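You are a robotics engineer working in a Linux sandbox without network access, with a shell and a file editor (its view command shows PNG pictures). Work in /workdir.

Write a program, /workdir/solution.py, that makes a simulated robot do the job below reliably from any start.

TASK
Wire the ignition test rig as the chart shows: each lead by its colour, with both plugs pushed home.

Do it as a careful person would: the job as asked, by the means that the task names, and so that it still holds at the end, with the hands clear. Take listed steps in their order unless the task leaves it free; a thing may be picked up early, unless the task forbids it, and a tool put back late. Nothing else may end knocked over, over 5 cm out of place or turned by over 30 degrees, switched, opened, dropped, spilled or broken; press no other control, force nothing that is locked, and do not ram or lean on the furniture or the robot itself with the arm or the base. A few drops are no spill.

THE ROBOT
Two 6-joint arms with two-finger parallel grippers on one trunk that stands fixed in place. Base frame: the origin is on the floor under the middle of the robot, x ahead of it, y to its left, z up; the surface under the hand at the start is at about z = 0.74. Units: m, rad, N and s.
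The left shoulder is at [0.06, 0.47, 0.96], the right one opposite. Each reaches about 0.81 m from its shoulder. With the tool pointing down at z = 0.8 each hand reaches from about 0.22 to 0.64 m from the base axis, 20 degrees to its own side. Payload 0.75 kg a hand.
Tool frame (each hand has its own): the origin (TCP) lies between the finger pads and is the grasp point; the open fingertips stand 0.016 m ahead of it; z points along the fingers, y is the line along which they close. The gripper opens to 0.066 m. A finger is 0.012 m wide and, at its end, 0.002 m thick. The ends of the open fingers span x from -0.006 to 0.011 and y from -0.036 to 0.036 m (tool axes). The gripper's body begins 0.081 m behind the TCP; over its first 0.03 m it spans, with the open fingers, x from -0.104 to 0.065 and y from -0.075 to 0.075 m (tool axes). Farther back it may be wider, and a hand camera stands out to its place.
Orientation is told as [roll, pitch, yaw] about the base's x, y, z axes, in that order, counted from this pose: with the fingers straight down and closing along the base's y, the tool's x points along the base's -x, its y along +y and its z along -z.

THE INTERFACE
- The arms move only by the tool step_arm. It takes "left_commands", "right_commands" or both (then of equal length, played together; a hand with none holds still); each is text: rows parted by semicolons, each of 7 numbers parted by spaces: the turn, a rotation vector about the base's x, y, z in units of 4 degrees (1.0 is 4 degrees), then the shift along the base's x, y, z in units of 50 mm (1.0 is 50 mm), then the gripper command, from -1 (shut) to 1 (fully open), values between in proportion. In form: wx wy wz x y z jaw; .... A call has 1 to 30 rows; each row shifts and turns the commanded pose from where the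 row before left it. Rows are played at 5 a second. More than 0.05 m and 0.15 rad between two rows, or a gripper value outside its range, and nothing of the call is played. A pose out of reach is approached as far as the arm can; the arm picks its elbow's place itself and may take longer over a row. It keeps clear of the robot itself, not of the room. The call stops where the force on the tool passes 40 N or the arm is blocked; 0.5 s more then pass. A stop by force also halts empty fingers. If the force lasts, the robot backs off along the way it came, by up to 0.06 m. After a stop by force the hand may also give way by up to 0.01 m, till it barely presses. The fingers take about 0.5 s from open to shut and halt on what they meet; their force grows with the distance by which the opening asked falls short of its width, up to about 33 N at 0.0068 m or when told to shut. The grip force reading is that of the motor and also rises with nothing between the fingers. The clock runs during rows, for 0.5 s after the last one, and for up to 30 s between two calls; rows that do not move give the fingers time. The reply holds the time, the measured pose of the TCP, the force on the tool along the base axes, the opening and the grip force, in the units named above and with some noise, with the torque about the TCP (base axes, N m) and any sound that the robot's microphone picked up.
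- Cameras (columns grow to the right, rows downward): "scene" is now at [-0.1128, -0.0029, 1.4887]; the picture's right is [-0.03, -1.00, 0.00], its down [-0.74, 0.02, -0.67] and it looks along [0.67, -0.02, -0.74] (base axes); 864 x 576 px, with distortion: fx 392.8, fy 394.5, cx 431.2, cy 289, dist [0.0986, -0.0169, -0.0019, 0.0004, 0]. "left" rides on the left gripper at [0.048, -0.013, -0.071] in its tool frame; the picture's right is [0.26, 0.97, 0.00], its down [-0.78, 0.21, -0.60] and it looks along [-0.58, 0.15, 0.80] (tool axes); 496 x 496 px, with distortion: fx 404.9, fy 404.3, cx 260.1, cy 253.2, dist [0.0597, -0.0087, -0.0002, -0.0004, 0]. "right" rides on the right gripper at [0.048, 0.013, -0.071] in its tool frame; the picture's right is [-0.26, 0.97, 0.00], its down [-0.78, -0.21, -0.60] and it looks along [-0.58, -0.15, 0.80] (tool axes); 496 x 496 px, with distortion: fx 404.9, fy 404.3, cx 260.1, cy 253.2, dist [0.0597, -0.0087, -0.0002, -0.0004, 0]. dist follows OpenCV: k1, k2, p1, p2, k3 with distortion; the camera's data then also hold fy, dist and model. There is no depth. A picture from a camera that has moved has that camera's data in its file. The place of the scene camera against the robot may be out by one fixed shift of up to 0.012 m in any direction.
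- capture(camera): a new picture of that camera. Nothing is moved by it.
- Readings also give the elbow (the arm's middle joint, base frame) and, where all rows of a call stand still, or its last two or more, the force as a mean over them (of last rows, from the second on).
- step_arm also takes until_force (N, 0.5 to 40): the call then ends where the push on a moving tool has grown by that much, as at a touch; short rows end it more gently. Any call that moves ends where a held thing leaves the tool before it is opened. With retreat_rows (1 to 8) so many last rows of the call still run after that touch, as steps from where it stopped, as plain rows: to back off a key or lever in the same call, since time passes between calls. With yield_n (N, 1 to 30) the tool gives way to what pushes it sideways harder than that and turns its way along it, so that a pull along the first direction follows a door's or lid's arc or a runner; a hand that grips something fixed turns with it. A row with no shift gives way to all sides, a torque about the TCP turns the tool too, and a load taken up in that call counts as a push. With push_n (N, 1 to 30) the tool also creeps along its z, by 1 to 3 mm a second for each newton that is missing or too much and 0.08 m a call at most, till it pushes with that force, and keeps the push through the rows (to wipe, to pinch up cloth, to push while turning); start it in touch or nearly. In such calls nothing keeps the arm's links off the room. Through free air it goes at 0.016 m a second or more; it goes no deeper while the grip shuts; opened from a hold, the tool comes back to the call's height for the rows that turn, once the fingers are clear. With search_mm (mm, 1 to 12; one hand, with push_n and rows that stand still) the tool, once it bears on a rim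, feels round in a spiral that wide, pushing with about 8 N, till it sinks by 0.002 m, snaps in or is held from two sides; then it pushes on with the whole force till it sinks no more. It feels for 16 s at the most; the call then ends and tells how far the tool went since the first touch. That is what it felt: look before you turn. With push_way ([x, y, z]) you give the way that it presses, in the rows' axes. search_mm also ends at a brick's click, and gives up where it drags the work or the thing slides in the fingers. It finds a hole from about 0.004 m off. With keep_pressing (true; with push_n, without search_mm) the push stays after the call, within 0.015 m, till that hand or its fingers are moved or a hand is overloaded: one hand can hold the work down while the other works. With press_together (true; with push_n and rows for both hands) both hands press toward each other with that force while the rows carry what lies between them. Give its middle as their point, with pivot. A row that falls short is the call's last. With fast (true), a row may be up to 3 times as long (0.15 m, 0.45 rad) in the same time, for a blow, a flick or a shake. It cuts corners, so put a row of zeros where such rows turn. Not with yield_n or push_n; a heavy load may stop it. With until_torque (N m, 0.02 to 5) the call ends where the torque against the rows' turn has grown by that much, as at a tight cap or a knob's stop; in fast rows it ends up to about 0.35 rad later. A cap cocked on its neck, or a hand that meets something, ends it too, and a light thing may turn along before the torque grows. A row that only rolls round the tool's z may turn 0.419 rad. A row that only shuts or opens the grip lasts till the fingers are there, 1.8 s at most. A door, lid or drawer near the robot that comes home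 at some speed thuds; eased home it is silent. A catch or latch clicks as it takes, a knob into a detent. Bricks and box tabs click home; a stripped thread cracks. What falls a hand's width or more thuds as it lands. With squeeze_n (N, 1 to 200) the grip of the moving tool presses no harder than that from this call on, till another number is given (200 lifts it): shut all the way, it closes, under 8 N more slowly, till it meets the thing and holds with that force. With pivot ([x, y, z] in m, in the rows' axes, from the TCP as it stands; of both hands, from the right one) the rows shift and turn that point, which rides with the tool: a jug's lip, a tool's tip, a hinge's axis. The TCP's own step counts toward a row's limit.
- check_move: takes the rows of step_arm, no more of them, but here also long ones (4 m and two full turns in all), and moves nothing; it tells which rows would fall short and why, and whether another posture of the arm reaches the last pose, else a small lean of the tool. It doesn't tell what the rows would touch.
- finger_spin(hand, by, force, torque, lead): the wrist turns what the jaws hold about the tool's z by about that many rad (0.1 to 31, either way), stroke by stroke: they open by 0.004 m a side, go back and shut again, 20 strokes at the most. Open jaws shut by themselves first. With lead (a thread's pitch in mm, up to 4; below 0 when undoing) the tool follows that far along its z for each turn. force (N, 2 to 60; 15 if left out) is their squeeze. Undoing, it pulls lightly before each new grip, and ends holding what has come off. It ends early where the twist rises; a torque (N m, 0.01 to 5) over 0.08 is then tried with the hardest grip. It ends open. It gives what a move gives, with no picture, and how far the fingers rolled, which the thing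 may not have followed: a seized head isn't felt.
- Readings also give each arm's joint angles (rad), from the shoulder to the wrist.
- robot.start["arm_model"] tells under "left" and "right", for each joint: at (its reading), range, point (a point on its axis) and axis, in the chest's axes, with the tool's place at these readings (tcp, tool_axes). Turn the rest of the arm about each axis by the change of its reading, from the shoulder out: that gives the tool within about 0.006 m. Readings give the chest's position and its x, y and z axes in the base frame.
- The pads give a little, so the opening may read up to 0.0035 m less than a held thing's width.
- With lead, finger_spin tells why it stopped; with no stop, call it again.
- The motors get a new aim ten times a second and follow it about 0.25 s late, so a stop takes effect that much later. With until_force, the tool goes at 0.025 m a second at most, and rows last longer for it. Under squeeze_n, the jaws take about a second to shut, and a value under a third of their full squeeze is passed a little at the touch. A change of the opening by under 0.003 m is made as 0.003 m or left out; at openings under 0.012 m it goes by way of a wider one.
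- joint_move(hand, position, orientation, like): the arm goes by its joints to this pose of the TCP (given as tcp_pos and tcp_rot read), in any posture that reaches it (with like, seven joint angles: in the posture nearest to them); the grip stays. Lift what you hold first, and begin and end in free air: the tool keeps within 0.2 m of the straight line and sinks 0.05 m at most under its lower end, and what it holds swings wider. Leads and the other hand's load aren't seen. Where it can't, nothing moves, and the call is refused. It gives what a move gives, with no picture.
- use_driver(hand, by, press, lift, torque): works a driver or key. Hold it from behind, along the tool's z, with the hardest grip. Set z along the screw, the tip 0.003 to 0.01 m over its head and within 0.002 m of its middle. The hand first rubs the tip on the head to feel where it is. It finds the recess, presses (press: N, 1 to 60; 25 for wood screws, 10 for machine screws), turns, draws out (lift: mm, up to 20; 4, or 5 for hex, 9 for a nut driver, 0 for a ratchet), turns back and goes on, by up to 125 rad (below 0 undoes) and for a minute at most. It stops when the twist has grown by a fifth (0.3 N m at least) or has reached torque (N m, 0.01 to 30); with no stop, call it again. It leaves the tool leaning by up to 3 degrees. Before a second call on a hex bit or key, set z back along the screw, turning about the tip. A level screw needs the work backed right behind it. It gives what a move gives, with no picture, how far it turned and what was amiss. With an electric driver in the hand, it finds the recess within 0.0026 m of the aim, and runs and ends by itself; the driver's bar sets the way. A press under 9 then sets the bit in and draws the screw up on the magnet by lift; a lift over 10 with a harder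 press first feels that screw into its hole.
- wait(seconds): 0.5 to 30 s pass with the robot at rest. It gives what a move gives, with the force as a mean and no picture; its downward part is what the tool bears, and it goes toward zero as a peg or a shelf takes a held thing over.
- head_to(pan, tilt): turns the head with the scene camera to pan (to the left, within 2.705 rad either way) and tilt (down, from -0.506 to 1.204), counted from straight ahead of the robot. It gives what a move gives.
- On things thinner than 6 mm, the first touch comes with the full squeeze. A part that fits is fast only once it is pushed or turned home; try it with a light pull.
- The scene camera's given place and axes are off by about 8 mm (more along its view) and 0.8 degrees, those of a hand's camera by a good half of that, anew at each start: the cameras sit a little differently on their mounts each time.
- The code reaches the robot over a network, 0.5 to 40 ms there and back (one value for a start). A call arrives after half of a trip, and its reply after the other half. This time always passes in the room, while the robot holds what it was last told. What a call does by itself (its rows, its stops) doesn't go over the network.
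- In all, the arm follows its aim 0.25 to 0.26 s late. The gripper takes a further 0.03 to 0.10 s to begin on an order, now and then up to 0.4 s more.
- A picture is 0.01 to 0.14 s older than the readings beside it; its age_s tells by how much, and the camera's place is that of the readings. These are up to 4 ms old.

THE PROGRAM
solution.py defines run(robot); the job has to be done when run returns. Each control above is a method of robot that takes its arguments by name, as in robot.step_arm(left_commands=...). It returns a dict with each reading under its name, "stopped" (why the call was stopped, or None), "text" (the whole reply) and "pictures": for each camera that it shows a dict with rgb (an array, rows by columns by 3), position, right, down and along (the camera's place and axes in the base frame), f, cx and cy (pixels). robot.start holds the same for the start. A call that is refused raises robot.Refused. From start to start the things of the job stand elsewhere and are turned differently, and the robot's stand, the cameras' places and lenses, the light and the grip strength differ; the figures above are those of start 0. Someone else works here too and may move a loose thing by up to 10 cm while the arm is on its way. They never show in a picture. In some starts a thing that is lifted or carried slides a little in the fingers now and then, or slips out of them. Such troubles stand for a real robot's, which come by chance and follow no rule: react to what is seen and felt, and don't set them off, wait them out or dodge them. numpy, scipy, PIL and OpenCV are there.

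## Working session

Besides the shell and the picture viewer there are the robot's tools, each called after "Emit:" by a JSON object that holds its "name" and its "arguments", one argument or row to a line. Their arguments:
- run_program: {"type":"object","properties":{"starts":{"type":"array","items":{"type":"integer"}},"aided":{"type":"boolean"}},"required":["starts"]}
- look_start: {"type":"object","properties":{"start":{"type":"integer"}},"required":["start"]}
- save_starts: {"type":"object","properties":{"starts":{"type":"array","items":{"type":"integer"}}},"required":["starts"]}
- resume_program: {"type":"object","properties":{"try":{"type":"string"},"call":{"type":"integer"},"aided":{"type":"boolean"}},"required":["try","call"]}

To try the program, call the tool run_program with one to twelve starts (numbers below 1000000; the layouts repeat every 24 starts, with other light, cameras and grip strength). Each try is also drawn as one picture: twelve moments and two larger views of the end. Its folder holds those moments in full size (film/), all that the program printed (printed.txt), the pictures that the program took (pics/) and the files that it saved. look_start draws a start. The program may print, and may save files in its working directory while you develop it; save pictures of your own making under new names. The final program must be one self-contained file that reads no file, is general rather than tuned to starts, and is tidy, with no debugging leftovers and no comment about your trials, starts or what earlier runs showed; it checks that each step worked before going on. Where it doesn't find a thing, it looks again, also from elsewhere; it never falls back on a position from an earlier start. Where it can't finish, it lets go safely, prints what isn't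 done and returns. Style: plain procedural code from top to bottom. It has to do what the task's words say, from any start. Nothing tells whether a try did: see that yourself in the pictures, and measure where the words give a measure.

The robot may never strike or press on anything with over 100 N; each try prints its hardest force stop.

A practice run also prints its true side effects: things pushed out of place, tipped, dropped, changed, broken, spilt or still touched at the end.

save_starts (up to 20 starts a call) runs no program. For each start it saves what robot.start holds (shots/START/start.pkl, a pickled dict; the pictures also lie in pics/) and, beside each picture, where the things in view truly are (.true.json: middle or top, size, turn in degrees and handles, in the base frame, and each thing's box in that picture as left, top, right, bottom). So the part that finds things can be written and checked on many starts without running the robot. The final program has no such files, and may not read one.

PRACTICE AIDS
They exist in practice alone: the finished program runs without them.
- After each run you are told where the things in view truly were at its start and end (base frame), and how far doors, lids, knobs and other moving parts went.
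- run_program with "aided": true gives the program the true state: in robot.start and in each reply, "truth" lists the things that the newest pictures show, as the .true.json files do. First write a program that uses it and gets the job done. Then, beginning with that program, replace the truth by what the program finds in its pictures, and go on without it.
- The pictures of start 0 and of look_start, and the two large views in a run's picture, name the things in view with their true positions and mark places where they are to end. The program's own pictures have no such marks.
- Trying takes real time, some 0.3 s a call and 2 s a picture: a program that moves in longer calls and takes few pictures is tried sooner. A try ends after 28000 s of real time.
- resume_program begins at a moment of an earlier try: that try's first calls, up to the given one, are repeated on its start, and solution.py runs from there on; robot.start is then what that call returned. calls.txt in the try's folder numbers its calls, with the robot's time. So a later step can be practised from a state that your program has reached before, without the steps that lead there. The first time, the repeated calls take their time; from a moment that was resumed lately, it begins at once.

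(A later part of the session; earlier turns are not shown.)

```bash
cd /workdir; cat src/s6.py
```

```text
# Handling plugs

def holding(bot, hand):
    return 0.007 < width(bot, hand) < 0.0125


def let_go(bot, hand):
    """Opens the fingers a little and draws them back along themselves."""
    set_jaws(bot, hand, NARROW_OPENING)
    place, axes = pose(bot, hand)
    move(bot, hand, place - 0.035 * unit(axes[:, 2] - UP), axes, 0.1)


def touch_down(bot, hand, point, goal):
    """Lowers the hand till it touches the table, and takes the weight off again."""
    pressed = creep(bot, hand, point, goal, -UP, 0.012)
    nudge(bot, hand, (pressed + 0.002) * UP)


def look_at_plug(bot, hand, colour, state, reach):
    """The plug's state as the hand's camera shows it (or None), the picture, and where other leads are in it."""
    view = hand_look(bot, hand)
    maps = likeness(view, state)
    seen = see_lying(view, maps.pop(colour), state, reach)
    sketch(bot, view, state if seen is None else seen, 'plug', colour)  #D
    return seen, view, np.max(list(maps.values()), axis=0)


def hover(bot, hand, state, axes):
    """Takes the hand to where its camera has a plug in full view."""
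    if bot['opening'][hand] != LOOK_OPENING:
        set_jaws(bot, hand, LOOK_OPENING)
    return travel(bot, hand, state[:3] - axes @ SIGHT, axes, min(0.85, max(0.82, pose(bot, hand)[0][2])))


def straddle(bot, hand, colour, state, axes, along):
    """Brings the fingers close over a place along a plug; returns the plug's state as seen from there, or None."""
    place = state[:3] + along * heading(state[3]) - axes @ GRASP
    set_jaws(bot, hand, NARROW_OPENING)
    if settle(bot, hand, place + 0.036 * UP, axes) and move(bot, hand, place + 0.018 * UP, axes, 0.1):
        return look_at_plug(bot, hand, colour, state, 0.009)[0]
    return None


def shut_on(bot, hand, colour, lean, state):
    """Shuts the fingers on a plug; returns how it then sits in them, or None."""
    place, axes = pose(bot, hand)
    set_jaws(bot, hand, 0.0)
    say('  shut', width(bot, hand), 'seen', mm(state[:3]), 'grasp', mm(tool_point(bot, hand, GRASP)))  #D
    if not holding(bot, hand):
        let_go(bot, hand)
        return None
    to_grip = attitude(0, lean, 0) @ axes.T
    middle = to_grip @ (state[:3] - place)
    return {'colour': colour, 'lean': lean, 'state': np.array([middle[0], 0.0, middle[2], 0.0, np.arcsin((to_grip @ plug_axis(state))[2])])}


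def pick(bot, job):
    """Looks at a lying plug from close by and grasps it where it is freest; returns how it sits in the fingers, or None."""
    hand, colour, lean = job['hand'], job['colour'], job['lean']
    state, view = np.r_[job['plug']['place'], job['plug']['yaw'], 0.0], None
    for _ in range(3):
        cost, roll = plan_grasp(bot, hand, state[:3], state[3], lean)
        if cost > 8:
            say('  no grasp')  #D
            return None
        axes = attitude(state[3], lean, roll)
        if view is not None and np.linalg.norm(turn_between(pose(bot, hand)[1], axes)) < 0.6:
            break
        if not hover(bot, hand, state, axes):
            return None
        state, view, others = look_at_plug(bot, hand, colour, state, 0.024)
        if state is None:
            job['unseen'] = True
            return None
    else:
        return None
    options = [(crowding(view, others, state, (s - 0.006, s + 0.006), (0.002, 0.013), (-0.003, 0.003, 0.008)) + 3 * abs(s), s)
               for s in np.arange(-0.006, 0.0041, 0.002)]
    along = min(options)[1]
    covered_nose = crowding(view, others, state, (along, TIP), (0.0, 0.005), (0.004, 0.008)) > 0.03
    say('  crowding', [round(o[0] - 3 * abs(o[1]), 2) for o in options], 'along', mm(along), 'nose', covered_nose)  #D
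    state = straddle(bot, hand, colour, state, axes, along)
    if state is None:
        return None
    touch_down(bot, hand, GRASP, state[:3] + along * heading(state[3]))
    place, axes = pose(bot, hand)
    state[2] = BARREL + min((place + finger_corners(side, NARROW_OPENING, 0) @ axes.T)[:, 2].min() for side in (1, -1))
    state[4] = 0.0
    grip = shut_on(bot, hand, colour, lean, state)
    drawn_back = place - 0.03 * heading(state[3]) + 0.004 * UP
    if grip is not None and covered_nose and clearance(bot, drawn_back, axes) > 0.005:
        move(bot, hand, drawn_back, axes, 0.06)
    return grip


def held_point(grip, along):
    """A point on the held plug's axis, in the tool's frame."""
    return (grip['state'][:3] + along * plug_axis(grip['state'])) @ attitude(0, grip['lean'], 0)


def carry(bot, hand, place, axes):
    """Lifts the held plug over the other leads and brings it to a pose, keeping away from the rig; False if it did not get there."""
    here, now = pose(bot, hand)
    ahead = heading(bot['rig']['yaw'])
    lifted = np.r_[here[:2], 0.805]
    too_near = (lifted - bot['rig']['centre']) @ ahead + 0.07
    for stop, stop_axes in [(lifted, now)] + [(lifted - too_near * ahead, now)] * int(too_near > 0.005):
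        if not (move(bot, hand, stop, stop_axes, 0.12) and holding(bot, hand)):
            return False
    return travel(bot, hand, place, axes, 0.8, 0.004, 0.12) and holding(bot, hand)


def lay_down(bot, hand, grip, spot, axes):
    """Lowers the held plug to a spot on the table and lets go; False if it did not get there."""
    middle = held_point(grip, 0)
    arrived = holding(bot, hand) and carry(bot, hand, np.r_[spot[:2], LYING + 0.015] - axes @ middle, axes)
    if arrived:
        touch_down(bot, hand, middle, np.r_[spot[:2], LYING])
    elif holding(bot, hand):
        touch_down(bot, hand, middle, np.r_[tool_point(bot, hand, middle)[:2], LYING])
    let_go(bot, hand)
    return arrived


def approach(bot, hand, point, goal, axes, beyond):
    """Lines a point of the tool up before a place on the rig's front and creeps to it; returns what creep does, or None if stopped."""
    ahead = heading(bot['rig']['yaw'])
    if not (settle(bot, hand, goal - 0.024 * ahead - axes @ point, axes, 0.003, 0.1) and holding(bot, hand)):
        return None
    move(bot, hand, goal - 0.013 * ahead - axes @ point, axes, 0.1)
    return creep(bot, hand, point, goal, ahead, beyond)


def take_aim(bot, hand, grip, hole, axes):
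    """Touches the rig's front with the pin above a socket, then looks at both; returns the grip and the hole's place, or None."""
    ahead, frame = heading(bot['rig']['yaw']), attitude(0, grip['lean'], 0)
    tip = held_point(grip, TIP)
    if not approach(bot, hand, tip, hole + 0.009 * UP, axes, 0.012):
        return None
    touch_place, touch_axes = pose(bot, hand)
    say('  touched', mm(touch_place + touch_axes @ tip - hole))  #D
    hole = hole + ((touch_place + touch_axes @ tip - hole) @ ahead) * ahead
    move(bot, hand, touch_place - 0.014 * ahead, axes, 0.1)
    aside = axes @ (np.array([0, 0.35 * (bot['mount'][hand][1] - 0.013 * SIDE[hand]), -0.004]) @ frame)
    if not (settle(bot, hand, hole - 0.014 * ahead + aside - axes @ tip, axes, 0.0025, 0.1) and holding(bot, hand)):
        return None
    view = tool_look(bot, hand)
    grip_view = carried(view, np.zeros(3), frame)
    member = likeness(carried(without_fingers(view, width(bot, hand)), *pose(bot, hand)), hole - 0.07 * ahead)[grip['colour']]
    state, share = see_held(grip_view, member, grip, width(bot, hand))
    say('  held share %.2f' % share, mm(state[:3]), state[3:].round(3), 'expected', mm(grip['state'][:3]), grip['state'][3:].round(3))  #D
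    sketch(bot, grip_view, state, 'held', (grip, width(bot, hand)))  #D
    if share > 0.4:
        grip = dict(grip, state=state)
    hole = hole + ((touch_place + touch_axes @ held_point(grip, TIP) - hole) @ ahead) * ahead
    outline = plug_outline(grip_view, grip['state'])[0][0] @ frame
    view = carried(covered(without_fingers(view, width(bot, hand)), outline), *pose(bot, hand))
    rings = find_rings(view, hole, bot['rig']['yaw'], (0.006, 0.006), bot['ring'][hand], True)
    say('  ring', [(mm(c - hole), round(s, 2)) for c, s in rings])  #D
    rings = [(share, centre) for centre, share in rings if share > 0.2 and np.linalg.norm(centre - hole) < 0.01]
    return grip, max(rings, key=lambda ring: ring[0])[1] if rings else hole


def work_plug(bot, hand, tip, hole, sense, pressed=0.0):
    """Pushes the held plug in (sense 1) or pulls it out (-1) with a growing force, rocking it if it binds, and eases off.

    Returns whether it snapped in or came out, and how deep its pin then is."""
    ways, q = level_axes(bot['rig']['yaw']), read_joints(bot, hand)
    jacobian = forward(bot, hand, q + bot['offsets'][hand])[2]
    per_metre = damped_solve(jacobian, np.r_[ways[0], 0, 0, 0])
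    per_newton = np.hstack([ways, np.cross(pose(bot, hand)[1] @ tip, ways)]) @ jacobian / STIFFNESS
    start = depth = (tool_point(bot, hand, tip) - hole) @ ways[0]
    sent, done = pressed * per_metre, False
    for force in (2, 4, 6, 8, 10, 12, 14, 16, 18, 20, 22, 24, 26, 28) if sense > 0 else (8, 12, 16, 19, 22, 25, 28, 31, 34):
        rocking = np.array(ROCKING) * min(force / 2 - 6, 7) if force > 16 and not done else np.zeros((1, 2))
        wanted = [(depth - start + 0.0005 * sense) * per_metre + np.r_[12 if done else sense * force, sway] @ per_newton for sway in rocking]
        free = play_path(bot, hand, q + np.array([sent] + wanted))
        sent, was_done = wanted[-1], done
        depth = (tool_point(bot, hand, tip) - hole) @ ways[0]
        done = done or ('snap' in bot['reading']['text'] if sense > 0 else depth < 0.002)
        say('    push', sense * force, mm(tool_point(bot, hand, tip) - hole), bot['reading'][hand + '_force'], bot['reading'][hand + '_torque'], done, level=2)  #D
        note_stiffness(bot, hand, q + sent, free, force, depth)  #D
        missed = sense > 0 and force >= 8 and depth < min(0.00025 * force, 0.004)
        if not free or was_done or (sense < 0 if done else missed or np.linalg.norm(bot['reading'][hand + '_force']) > 37):
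            break
    say('  pushed', sense * force, 'depth', mm(depth), 'snapped', done, 'torque', bot['reading'][hand + '_torque'])  #D
    if free:
        play_path(bot, hand, np.linspace(q + sent, read_joints(bot, hand) - bot['lag'][hand], 4))
        bot['lag'][hand] = np.zeros(6)
    return done, depth


def withdraw(bot, hand, tip, hole):
    """Takes the held plug back from a socket; False if it stays in."""
    ahead = heading(bot['rig']['yaw'])
    if (tool_point(bot, hand, tip) - hole) @ ahead > 0.004 and not any(work_plug(bot, hand, tip, hole, -1)[0] for _ in range(2)):
        return False
    place, axes = pose(bot, hand)
    return move(bot, hand, place - (0.015 + (tool_point(bot, hand, tip) - hole) @ ahead) * ahead, axes, 0.05)


def insert(bot, hand, grip, number, roll):
    """Brings the held plug to a socket and pushes it home; True if it is left in the socket."""
    yaw = bot['rig']['yaw']
    ahead, left, _ = level_axes(yaw)
    hole = socket_place(bot['rig'], number)
    axes = attitude(yaw, grip['lean'], roll)
    if not carry(bot, hand, hole - 0.04 * ahead + 0.009 * UP - axes @ held_point(grip, TIP), axes):
        return False
    for sideways, upward in AIMS:
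        aim = take_aim(bot, hand, grip, hole, axes)
        if aim is None:
            return False
        grip, hole = aim
        tell_truth(bot, hand, grip, number)  #D
        if not -0.25 < grip['state'][4] < 0.14:
            return False
        tip = held_point(grip, TIP)
        axes = attitude(yaw, grip['lean'] - np.clip(grip['state'][4], -0.2, 0.04), roll)
        pressed = approach(bot, hand, tip, hole + sideways * left + upward * UP, axes, -0.0003)
        if pressed is None:
            return False
        say('  at hole', mm(tool_point(bot, hand, tip) - hole), 'pressed', mm(pressed), 'q', read_joints(bot, hand).round(2))  #D
        snapped, depth = work_plug(bot, hand, tip, hole, 1, pressed)
        if not snapped and depth > 0.004:
            snapped, depth = work_plug(bot, hand, tip, hole, 1)
        if snapped or depth > 0.0095 or not withdraw(bot, hand, tip, hole):
            return True
        if depth > 0.004:
            break
    return False


def put_aside(bot, hand, grip, number):
    """Lays the held plug on the table before its socket."""
    rig = bot['rig']
    spot = socket_place(rig, number) - 0.11 * heading(rig['yaw'])
    lay_down(bot, hand, grip, spot, attitude(rig['yaw'], grip['lean'], plan_grasp(bot, hand, spot, rig['yaw'], grip['lean'])[1]))


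def do_job(bot, job):
    """Takes a plug to its socket, or to the spot where it is to wait; True if that worked."""
    hand = job['hand']
    grip = pick(bot, job)
    if grip is None:
        return False
    if 'spot' in job:
        bot['moved'].append(job['colour'])
        return lay_down(bot, hand, grip, job['spot'], attitude(bot['rig']['yaw'], job['lean'], job['roll']))
    if 0.009 < width(bot, hand) < 0.0112 and insert(bot, hand, grip, job['socket'], job['roll']):
        let_go(bot, hand)
        return True
    put_aside(bot, hand, grip, job['socket'])
    return False


def inspect(bot, number, colour):
    """Looks closely at a plug in its socket; True if it is home. Else it is pushed again or, if that has not helped, taken out."""
    rig = bot['rig']
    _, roll, hand, lean = pushers(bot, number)[0]
    park(bot, 'left' if hand == 'right' else 'right')
    axes = attitude(rig['yaw'], lean, roll)
    hole = socket_place(rig, number)
    seated = np.r_[hole - FRONT * heading(rig['yaw']), rig['yaw'], 0.0]
    if not hover(bot, hand, seated, axes):
        return False
    say('INSPECT', number, colour, hand)  #D
    state, view, _ = look_at_plug(bot, hand, colour, seated, 0.014)
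    if state is None:
        return False
    gap = see_gap(view, state, rig['yaw'])
    if gap is not None and gap < 0.0009:
        return True
    state = straddle(bot, hand, colour, state, axes, 0.0)
    if state is None:
        return False
    creep(bot, hand, GRASP, state[:3], -UP, -0.0005)
    grip = shut_on(bot, hand, colour, lean, state)
    if grip is None:
        return False
    bot['pushed again'].append(number)
    tip = held_point(grip, TIP)
    hole = tool_point(bot, hand, tip) - 0.009 * heading(rig['yaw'])
    if bot['pushed again'].count(number) % 3 == 0 and gap is not None and withdraw(bot, hand, tip, hole):
        put_aside(bot, hand, grip, number)
    else:
        work_plug(bot, hand, tip, hole, 1)
        let_go(bot, hand)
    return False


def wire(bot):
    """Seats plug after plug; returns the sockets whose plugs were at last seen to be home."""
    colours = {number: colour for colour, numbers in CHART.items() for number in numbers}
    for _ in range(6):
        while True:
            checkpoint(bot)  #D
            table = look_at_table(bot)
            sketch_table(bot, table)  #D
            if len(bot['home']) == len(SOCKETS) or len(bot['failed']) >= MOST_SETBACKS or bot['jobs'] >= MOST_JOBS:
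                break
            bot['jobs'] += 1
            job = choose_job(bot, table)
            if job is not None:
                say('JOB', job['colour'], job['socket'], job['hand'], 'lean', job['lean'], 'roll', job['roll'], 'from', mm(job['plug']['place']), 'yaw %.2f score %.2f' % (job['plug']['yaw'], job['plug']['score']), 'cost %.1f' % job['cost'], 'relay to %s' % mm(job['spot']) if 'spot' in job else '')  #D
                bot['last'] = job['colour']
                if not do_job(bot, job):
                    say('SETBACK')  #D
                    bot['failed'].append(job)
        confirmed = {number for number in sorted(bot['home']) if inspect(bot, number, colours[number])}
        if confirmed == bot['home']:
            break
    return confirmed


def run(robot):
    bot = {'robot': robot, 'reading': robot.start, 'model': robot.start['arm_model'],
           'opening': dict.fromkeys(SIDE, FULL_OPENING), 'lag': dict.fromkeys(SIDE, np.zeros(6)),
           'offsets': dict.fromkeys(SIDE, np.zeros(6)), 'mount': dict.fromkeys(SIDE, np.zeros(3)), 'head': (np.zeros(3), np.eye(3)),
           'home': set(), 'failed': [], 'moved': [], 'pushed again': [], 'pushes': {}, 'last': None, 'jobs': 0}
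    resumed = restore(bot)  #D
    confirmed = wire(bot) if resumed or locate_rig(bot) else set()
    for hand in SIDE:
        park(bot, hand)
    missing = [f'{colour} lead to {SOCKETS[number]}' for colour in CHART for number in CHART[colour] if number not in confirmed]
    print('Not done: ' + '; '.join(missing) if missing else 'All five leads are wired and every plug is home.')
    summary(bot)  #D
```

```bash
cd /workdir; cat src/s1.py src/s2.py
```

```text
# The arms

def forward(bot, hand, q):
    """Place and axes of the tool at these joint angles, and the Jacobian."""
    model = bot['model'][hand]
    turn, shift = np.eye(3), np.array(bot['reading']['chest position'])
    points, axes = [], []
    for angle, j in zip(q, JOINTS):
        point, axis = np.array(model['point'][j]), unit(np.array(model['axis'][j]))
        points.append(turn @ point + shift)
        axes.append(turn @ axis)
        step = cv2.Rodrigues(axis * (angle - model['at'][j]))[0]
        shift = shift + turn @ (point - step @ point)
        turn = turn @ step
    tcp = turn @ model['tcp'] + shift
    jacobian = np.hstack([np.cross(axes, tcp - np.array(points)), axes]).T
    return tcp, turn @ np.array(model['tool_axes']).T, jacobian


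def inverse(bot, hand, q, place, axes):
    """Joint angles near q for a pose, and whether they reach it."""
    q = np.array(q)
    for _ in range(30):
        tcp, now, jacobian = forward(bot, hand, q)
        error = np.r_[place - tcp, turn_between(now, axes)]
        if np.abs(error).max() < 2e-5:
            break
        step = damped_solve(jacobian, error)
        q += step * min(1.0, 0.5 / np.abs(step).max())
        q[2] = max(q[2], 0.25)
    return q, np.abs(error).max() < 0.002


def posture(bot, hand, place, axes, near=None):
    """Joint angles for a pose with the forearm little twisted (or staying near given angles), and whether they work."""
    wrist = place - 0.2 * axes[:, 2] - bot['model'][hand]['point'][0]
    waist = -np.arctan2(wrist[1], wrist[0])
    seed = [waist, 0.0, 1.3, 0.0, 0.8, wrap(waist + np.arctan2(-axes[0, 1], axes[1, 1]))]
    q, reached = inverse(bot, hand, seed if near is None else near, place, axes)
    low, high = np.array(bot['model'][hand]['range'])[JOINTS].T + bot['offsets'][hand]
    near = np.zeros(6) if near is None else near

    def outside(angles):
        return np.any((angles < low + 0.06) | (angles > high - 0.06))

    q = min(wrap(q), wrap(q * [1, 1, 1, 1, -1, 1] + [0, 0, 0, np.pi, 0, np.pi]),
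            key=lambda angles: 100 * outside(angles) + abs(angles[3]) + 0.3 * abs(angles[3] - near[3]))
    return q, reached and not outside(q)


def read_joints(bot, hand):
    return np.array(bot['reading'][hand + '_joint angles'])[JOINTS]


def read_pose(bot, hand):
    reading = bot['reading']
    turn = Rotation.from_euler('xyz', reading[hand + '_tcp_rot']).as_matrix()
    return np.array(reading[hand + '_tcp_pos']), turn @ FINGERS_DOWN


def corrected(bot, hand, q, place, axes, offsets):
    """Where the tool truly is if the joint readings are out by these offsets."""
    read, true = forward(bot, hand, q), forward(bot, hand, q + offsets)
    return place + true[0] - read[0], true[1] @ read[1].T @ axes


def pose(bot, hand):
    return corrected(bot, hand, read_joints(bot, hand), *read_pose(bot, hand), bot['offsets'][hand])


def tool_point(bot, hand, point):
    place, axes = pose(bot, hand)
    return place + axes @ point


def width(bot, hand):
    return bot['reading'][hand + '_width']


def play_rows(bot, hand, steps):
    """Sends shifts and turns as rows; False if the robot stopped them."""
    jaw = 2 * bot['opening'][hand] / FULL_OPENING - 1
    rows = []
    for step in steps:
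        parts = 1 + int(max(np.linalg.norm(step[:3]) / 0.049, np.linalg.norm(step[3:]) / 0.148))
        rows += ['%.4f %.4f %.4f %.4f %.4f %.4f %.3f' % (*(step[3:] / parts / np.radians(4)), *(step[:3] / parts / 0.05), jaw)] * parts
    for first in range(0, len(rows), 30):
        bot['reading'] = bot['robot'].step_arm(**{hand + '_commands': ';'.join(rows[first:first + 30])})
        bot['calls'] += 1  #D
        note_sounds(bot, hand)  #D
        if bot['reading']['stopped']:
            bot['lag'][hand] = np.zeros(6)
            return False
    return True


def play_path(bot, hand, path):
    """Plays the differences along a path of joint readings."""
    poses = [forward(bot, hand, q) for q in path]
    return play_rows(bot, hand, [np.r_[b[0] - a[0], turn_between(a[1], b[1])] for a, b in zip(poses, poses[1:])])


def set_jaws(bot, hand, opening):
    bot['opening'][hand] = opening
    play_rows(bot, hand, [np.zeros(6)])


def nudge(bot, hand, shift):
    """A small shift of the aim; False if it was stopped."""
    q = read_joints(bot, hand)
    return play_path(bot, hand, [q, q + damped_solve(forward(bot, hand, q + bot['offsets'][hand])[2], np.r_[shift, 0, 0, 0])])


def move(bot, hand, place, axes, speed=0.25):
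    """Takes the tool to a pose in a straight line, allowing for how the joints trail; False if stopped."""
    start = read_joints(bot, hand) + bot['offsets'][hand]
    here, now = pose(bot, hand)
    origin, origin_axes, _ = forward(bot, hand, start)
    goal = posture(bot, hand, origin + place - here, axes @ now.T @ origin_axes, start)[0]
    way = forward(bot, hand, goal)[0] - origin
    count = 1 + int(max(np.linalg.norm(way) / (speed / 5), np.linalg.norm(goal - start) / 0.14))
    shares = np.linspace(0, 1, count + 1)
    path = start + np.outer(shares, goal - start)
    for q, share in zip(path, shares):
        for _ in range(3):
            tcp, _, jacobian = forward(bot, hand, q)
            q[:3] += np.clip(damped_solve(jacobian[:3, :3], origin + share * way - tcp), -0.2, 0.2)
    travel = path[-1] - path[max(count - 3, 0)]
    lag = np.where(np.abs(travel) > 0.0012, np.sign(travel) * PLAY, bot['lag'][hand] * 0.7)
    path += np.outer(shares, lag - bot['lag'][hand]) - bot['offsets'][hand]
    bot['lag'][hand] = lag
    return play_path(bot, hand, path)


def settle(bot, hand, place, axes, within=0.002, speed=0.25):
    """Moves and corrects till the tool is at the pose; False if it was stopped or stays far off."""
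    for _ in range(4):
        here, now = pose(bot, hand)
        if np.linalg.norm(place - here) < within and np.linalg.norm(turn_between(now, axes)) < 0.012 + 3 * within:
            return True
        if not move(bot, hand, place, axes, speed):
            return False
    return np.linalg.norm(place - pose(bot, hand)[0]) < within + 0.006


def travel(bot, hand, place, axes, height, within=0.004, speed=0.25):
    """Goes up to a height, across, and down to the pose."""
    here, now = pose(bot, hand)
    if here[2] < height - 0.01 and not move(bot, hand, here + (height - here[2]) * UP, now, speed):
        return False
    if not settle(bot, hand, place + max(height - place[2], 0) * UP, axes, 0.015, speed):
        return False
    return settle(bot, hand, place, axes, within, speed)


def creep(bot, hand, point, goal, way, beyond):
    """Steps a point of the tool along a line to a goal and at most so far beyond; returns how far the aim pressed on at a touch."""
    pressed, stalls = 0.0, 0
    for _ in range(30):
        off = tool_point(bot, hand, point) - goal
        along = off @ way
        if along > beyond:
            return 0.0
        step = np.clip(-0.45 * along, 0.0012, 0.004)
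        free = nudge(bot, hand, step * way - (0.0 if stalls else 0.5) * (off - along * way))
        advance = (tool_point(bot, hand, point) - goal) @ way - along
        pressed, stalls = (pressed + step - advance, stalls + 1) if advance < 0.4 * step else (0.0, 0)
        say('    creep', mm(off), 'pressed %.1f' % (pressed * 1000), level=2)  #D
        if not free or (stalls >= 2 and pressed > 0.0025):
            break
    return max(pressed, 0.001)


def park(bot, hand):
    """Takes a hand up and aside, out of the head camera's view of the work."""
    place = np.array([0.32, 0.45 * SIDE[hand], 1.0])
    for _ in range(3):
        if np.linalg.norm(pose(bot, hand)[0] - place) < 0.04 or travel(bot, hand, place, attitude(), 0.87, 0.04):
            break


# Pictures

def as_view(picture):
    lens = np.array([[picture['f'], 0, picture['cx']], [0, picture.get('fy', picture['f']), picture['cy']], [0, 0, 1.0]])
    rgb = np.asarray(picture['rgb'], np.float32)
    return {'rgb': rgb, 'clear': np.ones(rgb.shape[:2], np.float32), 'eye': np.array(picture['position'], float),
            'axes': np.array([picture['right'], picture['down'], picture['along']], float),
            'lens': lens, 'dist': np.array(picture.get('dist', np.zeros(5)), float)}


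def carried(view, place, axes):
    """A view told in a frame with this pose, now told in the outer frame."""
    return dict(view, eye=place + axes @ view['eye'], axes=view['axes'] @ axes.T)


def project(view, points):
    local = (np.asarray(points) - view['eye']) @ view['axes'].T
    depth = np.maximum(local[..., 2], 1e-3)
    x, y = local[..., 0] / depth, local[..., 1] / depth
    k1, k2, p1, p2, k3 = view['dist']
    r2 = np.minimum(x * x + y * y, 3.5)
    gain = 1 + r2 * (k1 + r2 * (k2 + r2 * k3))
    u = x * gain + 2 * p1 * x * y + p2 * (r2 + 2 * x * x)
    v = y * gain + p1 * (r2 + 2 * y * y) + 2 * p2 * x * y
    lens = view['lens']
    return np.stack([lens[0, 0] * u + lens[0, 2], lens[1, 1] * v + lens[1, 2]], -1)


def sample(image, pixels):
    grid = np.asarray(pixels, np.float32)
    return cv2.remap(image, grid[..., 0], grid[..., 1], cv2.INTER_LINEAR, borderMode=cv2.BORDER_REPLICATE)


def visible(view, pixels):
    rows, columns = view['clear'].shape
    inside = np.all((pixels >= 3) & (pixels <= np.array([columns, rows]) - 4), axis=-1)
    return inside & (sample(view['clear'], np.clip(pixels, 0, columns).reshape(-1, pixels.shape[-2], 2)).reshape(inside.shape) > 0.5)


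def covered(view, *bodies):
    """The view with what lies behind these convex bodies marked as hidden."""
    clear = view['clear'].copy()
    for corners in bodies:
        cv2.fillConvexPoly(clear, cv2.convexHull(np.clip(project(view, corners), -5000, 5000).astype(np.int32)), 0)
    return dict(view, clear=clear)


def finger_corners(side, opening, length, margin=0.0):
    """Corners of the tapering end of one finger."""
    corners = []
    for back in (-margin, length):
        for x, y in itertools.product((FINGER_FRONT - 0.361 * back - margin, FINGER_REAR + 0.2 * back + margin),
                                      (0.09 * max(back, 0) - margin, 0.0024 + 0.433 * back + margin)):
            corners.append([x, side * (opening / 2 + y), FINGER_END - back])
    return np.array(corners)


def tool_look(bot, hand):
    """A picture of a hand's camera, told in the tool's frame."""
    view = as_view(bot['robot'].capture(camera=hand)['pictures'][hand])
    bot['calls'] += 1  #D
    place, axes = read_pose(bot, hand)
    return carried(view, bot['mount'][hand] - place @ axes, axes.T)


def without_fingers(view, opening):
    return covered(view, *(finger_corners(side, opening, 0.055, 0.0007) for side in (1, -1)))


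def hand_look(bot, hand):
    return carried(without_fingers(tool_look(bot, hand), width(bot, hand)), *pose(bot, hand))


def head_look(bot):
    for hand in SIDE:
        park(bot, hand)
    bot['calls'] += 1  #D
    return carried(as_view(bot['robot'].capture(camera='scene')['pictures']['scene']), *bot['head'])


def flat_view(view, centre, axes, halves, cell):
    """The picture laid on a plane spanned by two axes: the grid of places, their colours, and which are seen."""
    a, b = np.meshgrid(*(np.arange(-half, half, cell) for half in halves), indexing='ij')
    grid = centre + a[..., None] * axes[0] + b[..., None] * axes[1]
    pixels = project(view, grid)
    return grid, sample(view['rgb'], pixels), visible(view, pixels)


def hue_and_saturation(rgb):
    level = rgb.mean(-1) + 0.05
    a = (rgb[..., 0] - (rgb[..., 1] + rgb[..., 2]) / 2) / level
    b = (rgb[..., 1] - rgb[..., 2]) * 0.866 / level
    return np.degrees(np.arctan2(b, a)), np.hypot(a, b)


def annulus(inner, outer, cell, extent=0.012):
    half = int(extent / cell)
    r = np.hypot(*np.mgrid[-half:half + 1, -half:half + 1]) * cell
    inside = ramp(np.minimum(r - inner, outer - r), -cell / 2, cell / 2)
    return (inside / inside.sum()).astype(np.float32)


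def filtered(image, kernel):
    return cv2.filter2D(image.astype(np.float32), -1, kernel, borderType=cv2.BORDER_CONSTANT)


def outward(view, points, inner):
    """Pixels of outline points and the normals there, given the points with their neighbours, and points inside."""
    pixels = project(view, points[0])
    normals = unit(project(view, points[1]) - pixels)[:, ::-1] * [1, -1]
    return pixels, normals * np.sign(((pixels - project(view, inner)) * normals).sum(-1))[:, None]


def find_edges(image, pixels, normals, reach, contrast):
    """The best edge along each normal within reach, and its strength."""
    steps = np.arange(-reach - 2, reach + 2.01, 0.5)
    lines = pixels[:, None] + normals[:, None] * steps[:, None]
    sideways = normals[:, None, ::-1] * [1.0, -1.0]
    profiles = sum(sample(image, lines + k * sideways) for k in (-1, 0, 1)) / 3
    strength = contrast(profiles[:, :-4], profiles[:, 4:])
    slope = np.linalg.norm(profiles[:, 4:] - profiles[:, :-4], axis=-1)
    steps = steps[2:-2]
    peak = np.zeros(strength.shape, bool)
    peak[:, 1:-1] = (slope[:, 1:-1] >= slope[:, :-2]) & (slope[:, 1:-1] > slope[:, 2:])
    best = np.clip((strength * peak * (1 - 0.4 * (steps / (reach + 1)) ** 2)).argmax(1), 1, len(steps) - 2)
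    rows = np.arange(len(pixels))
    a, b, c = (slope[rows, best + k] for k in (-1, 0, 1))
    offset = steps[best] + 0.25 * np.clip((a - c) / np.minimum(a - 2 * b + c, -1e-6), -1, 1)
    return pixels + normals * offset[:, None], np.maximum(strength[rows, best], 0) * peak[rows, best]


def any_step(inside, outside):
    return np.linalg.norm(outside - inside, axis=-1) / (inside.mean(-1) + outside.mean(-1) + 20)


def brass_to_white(inside, outside):
    return (outside.min(-1) - inside.min(-1)) / (outside.min(-1) + 0.1) * ramp(hue_and_saturation(inside)[1], 0.1, 0.25)
```

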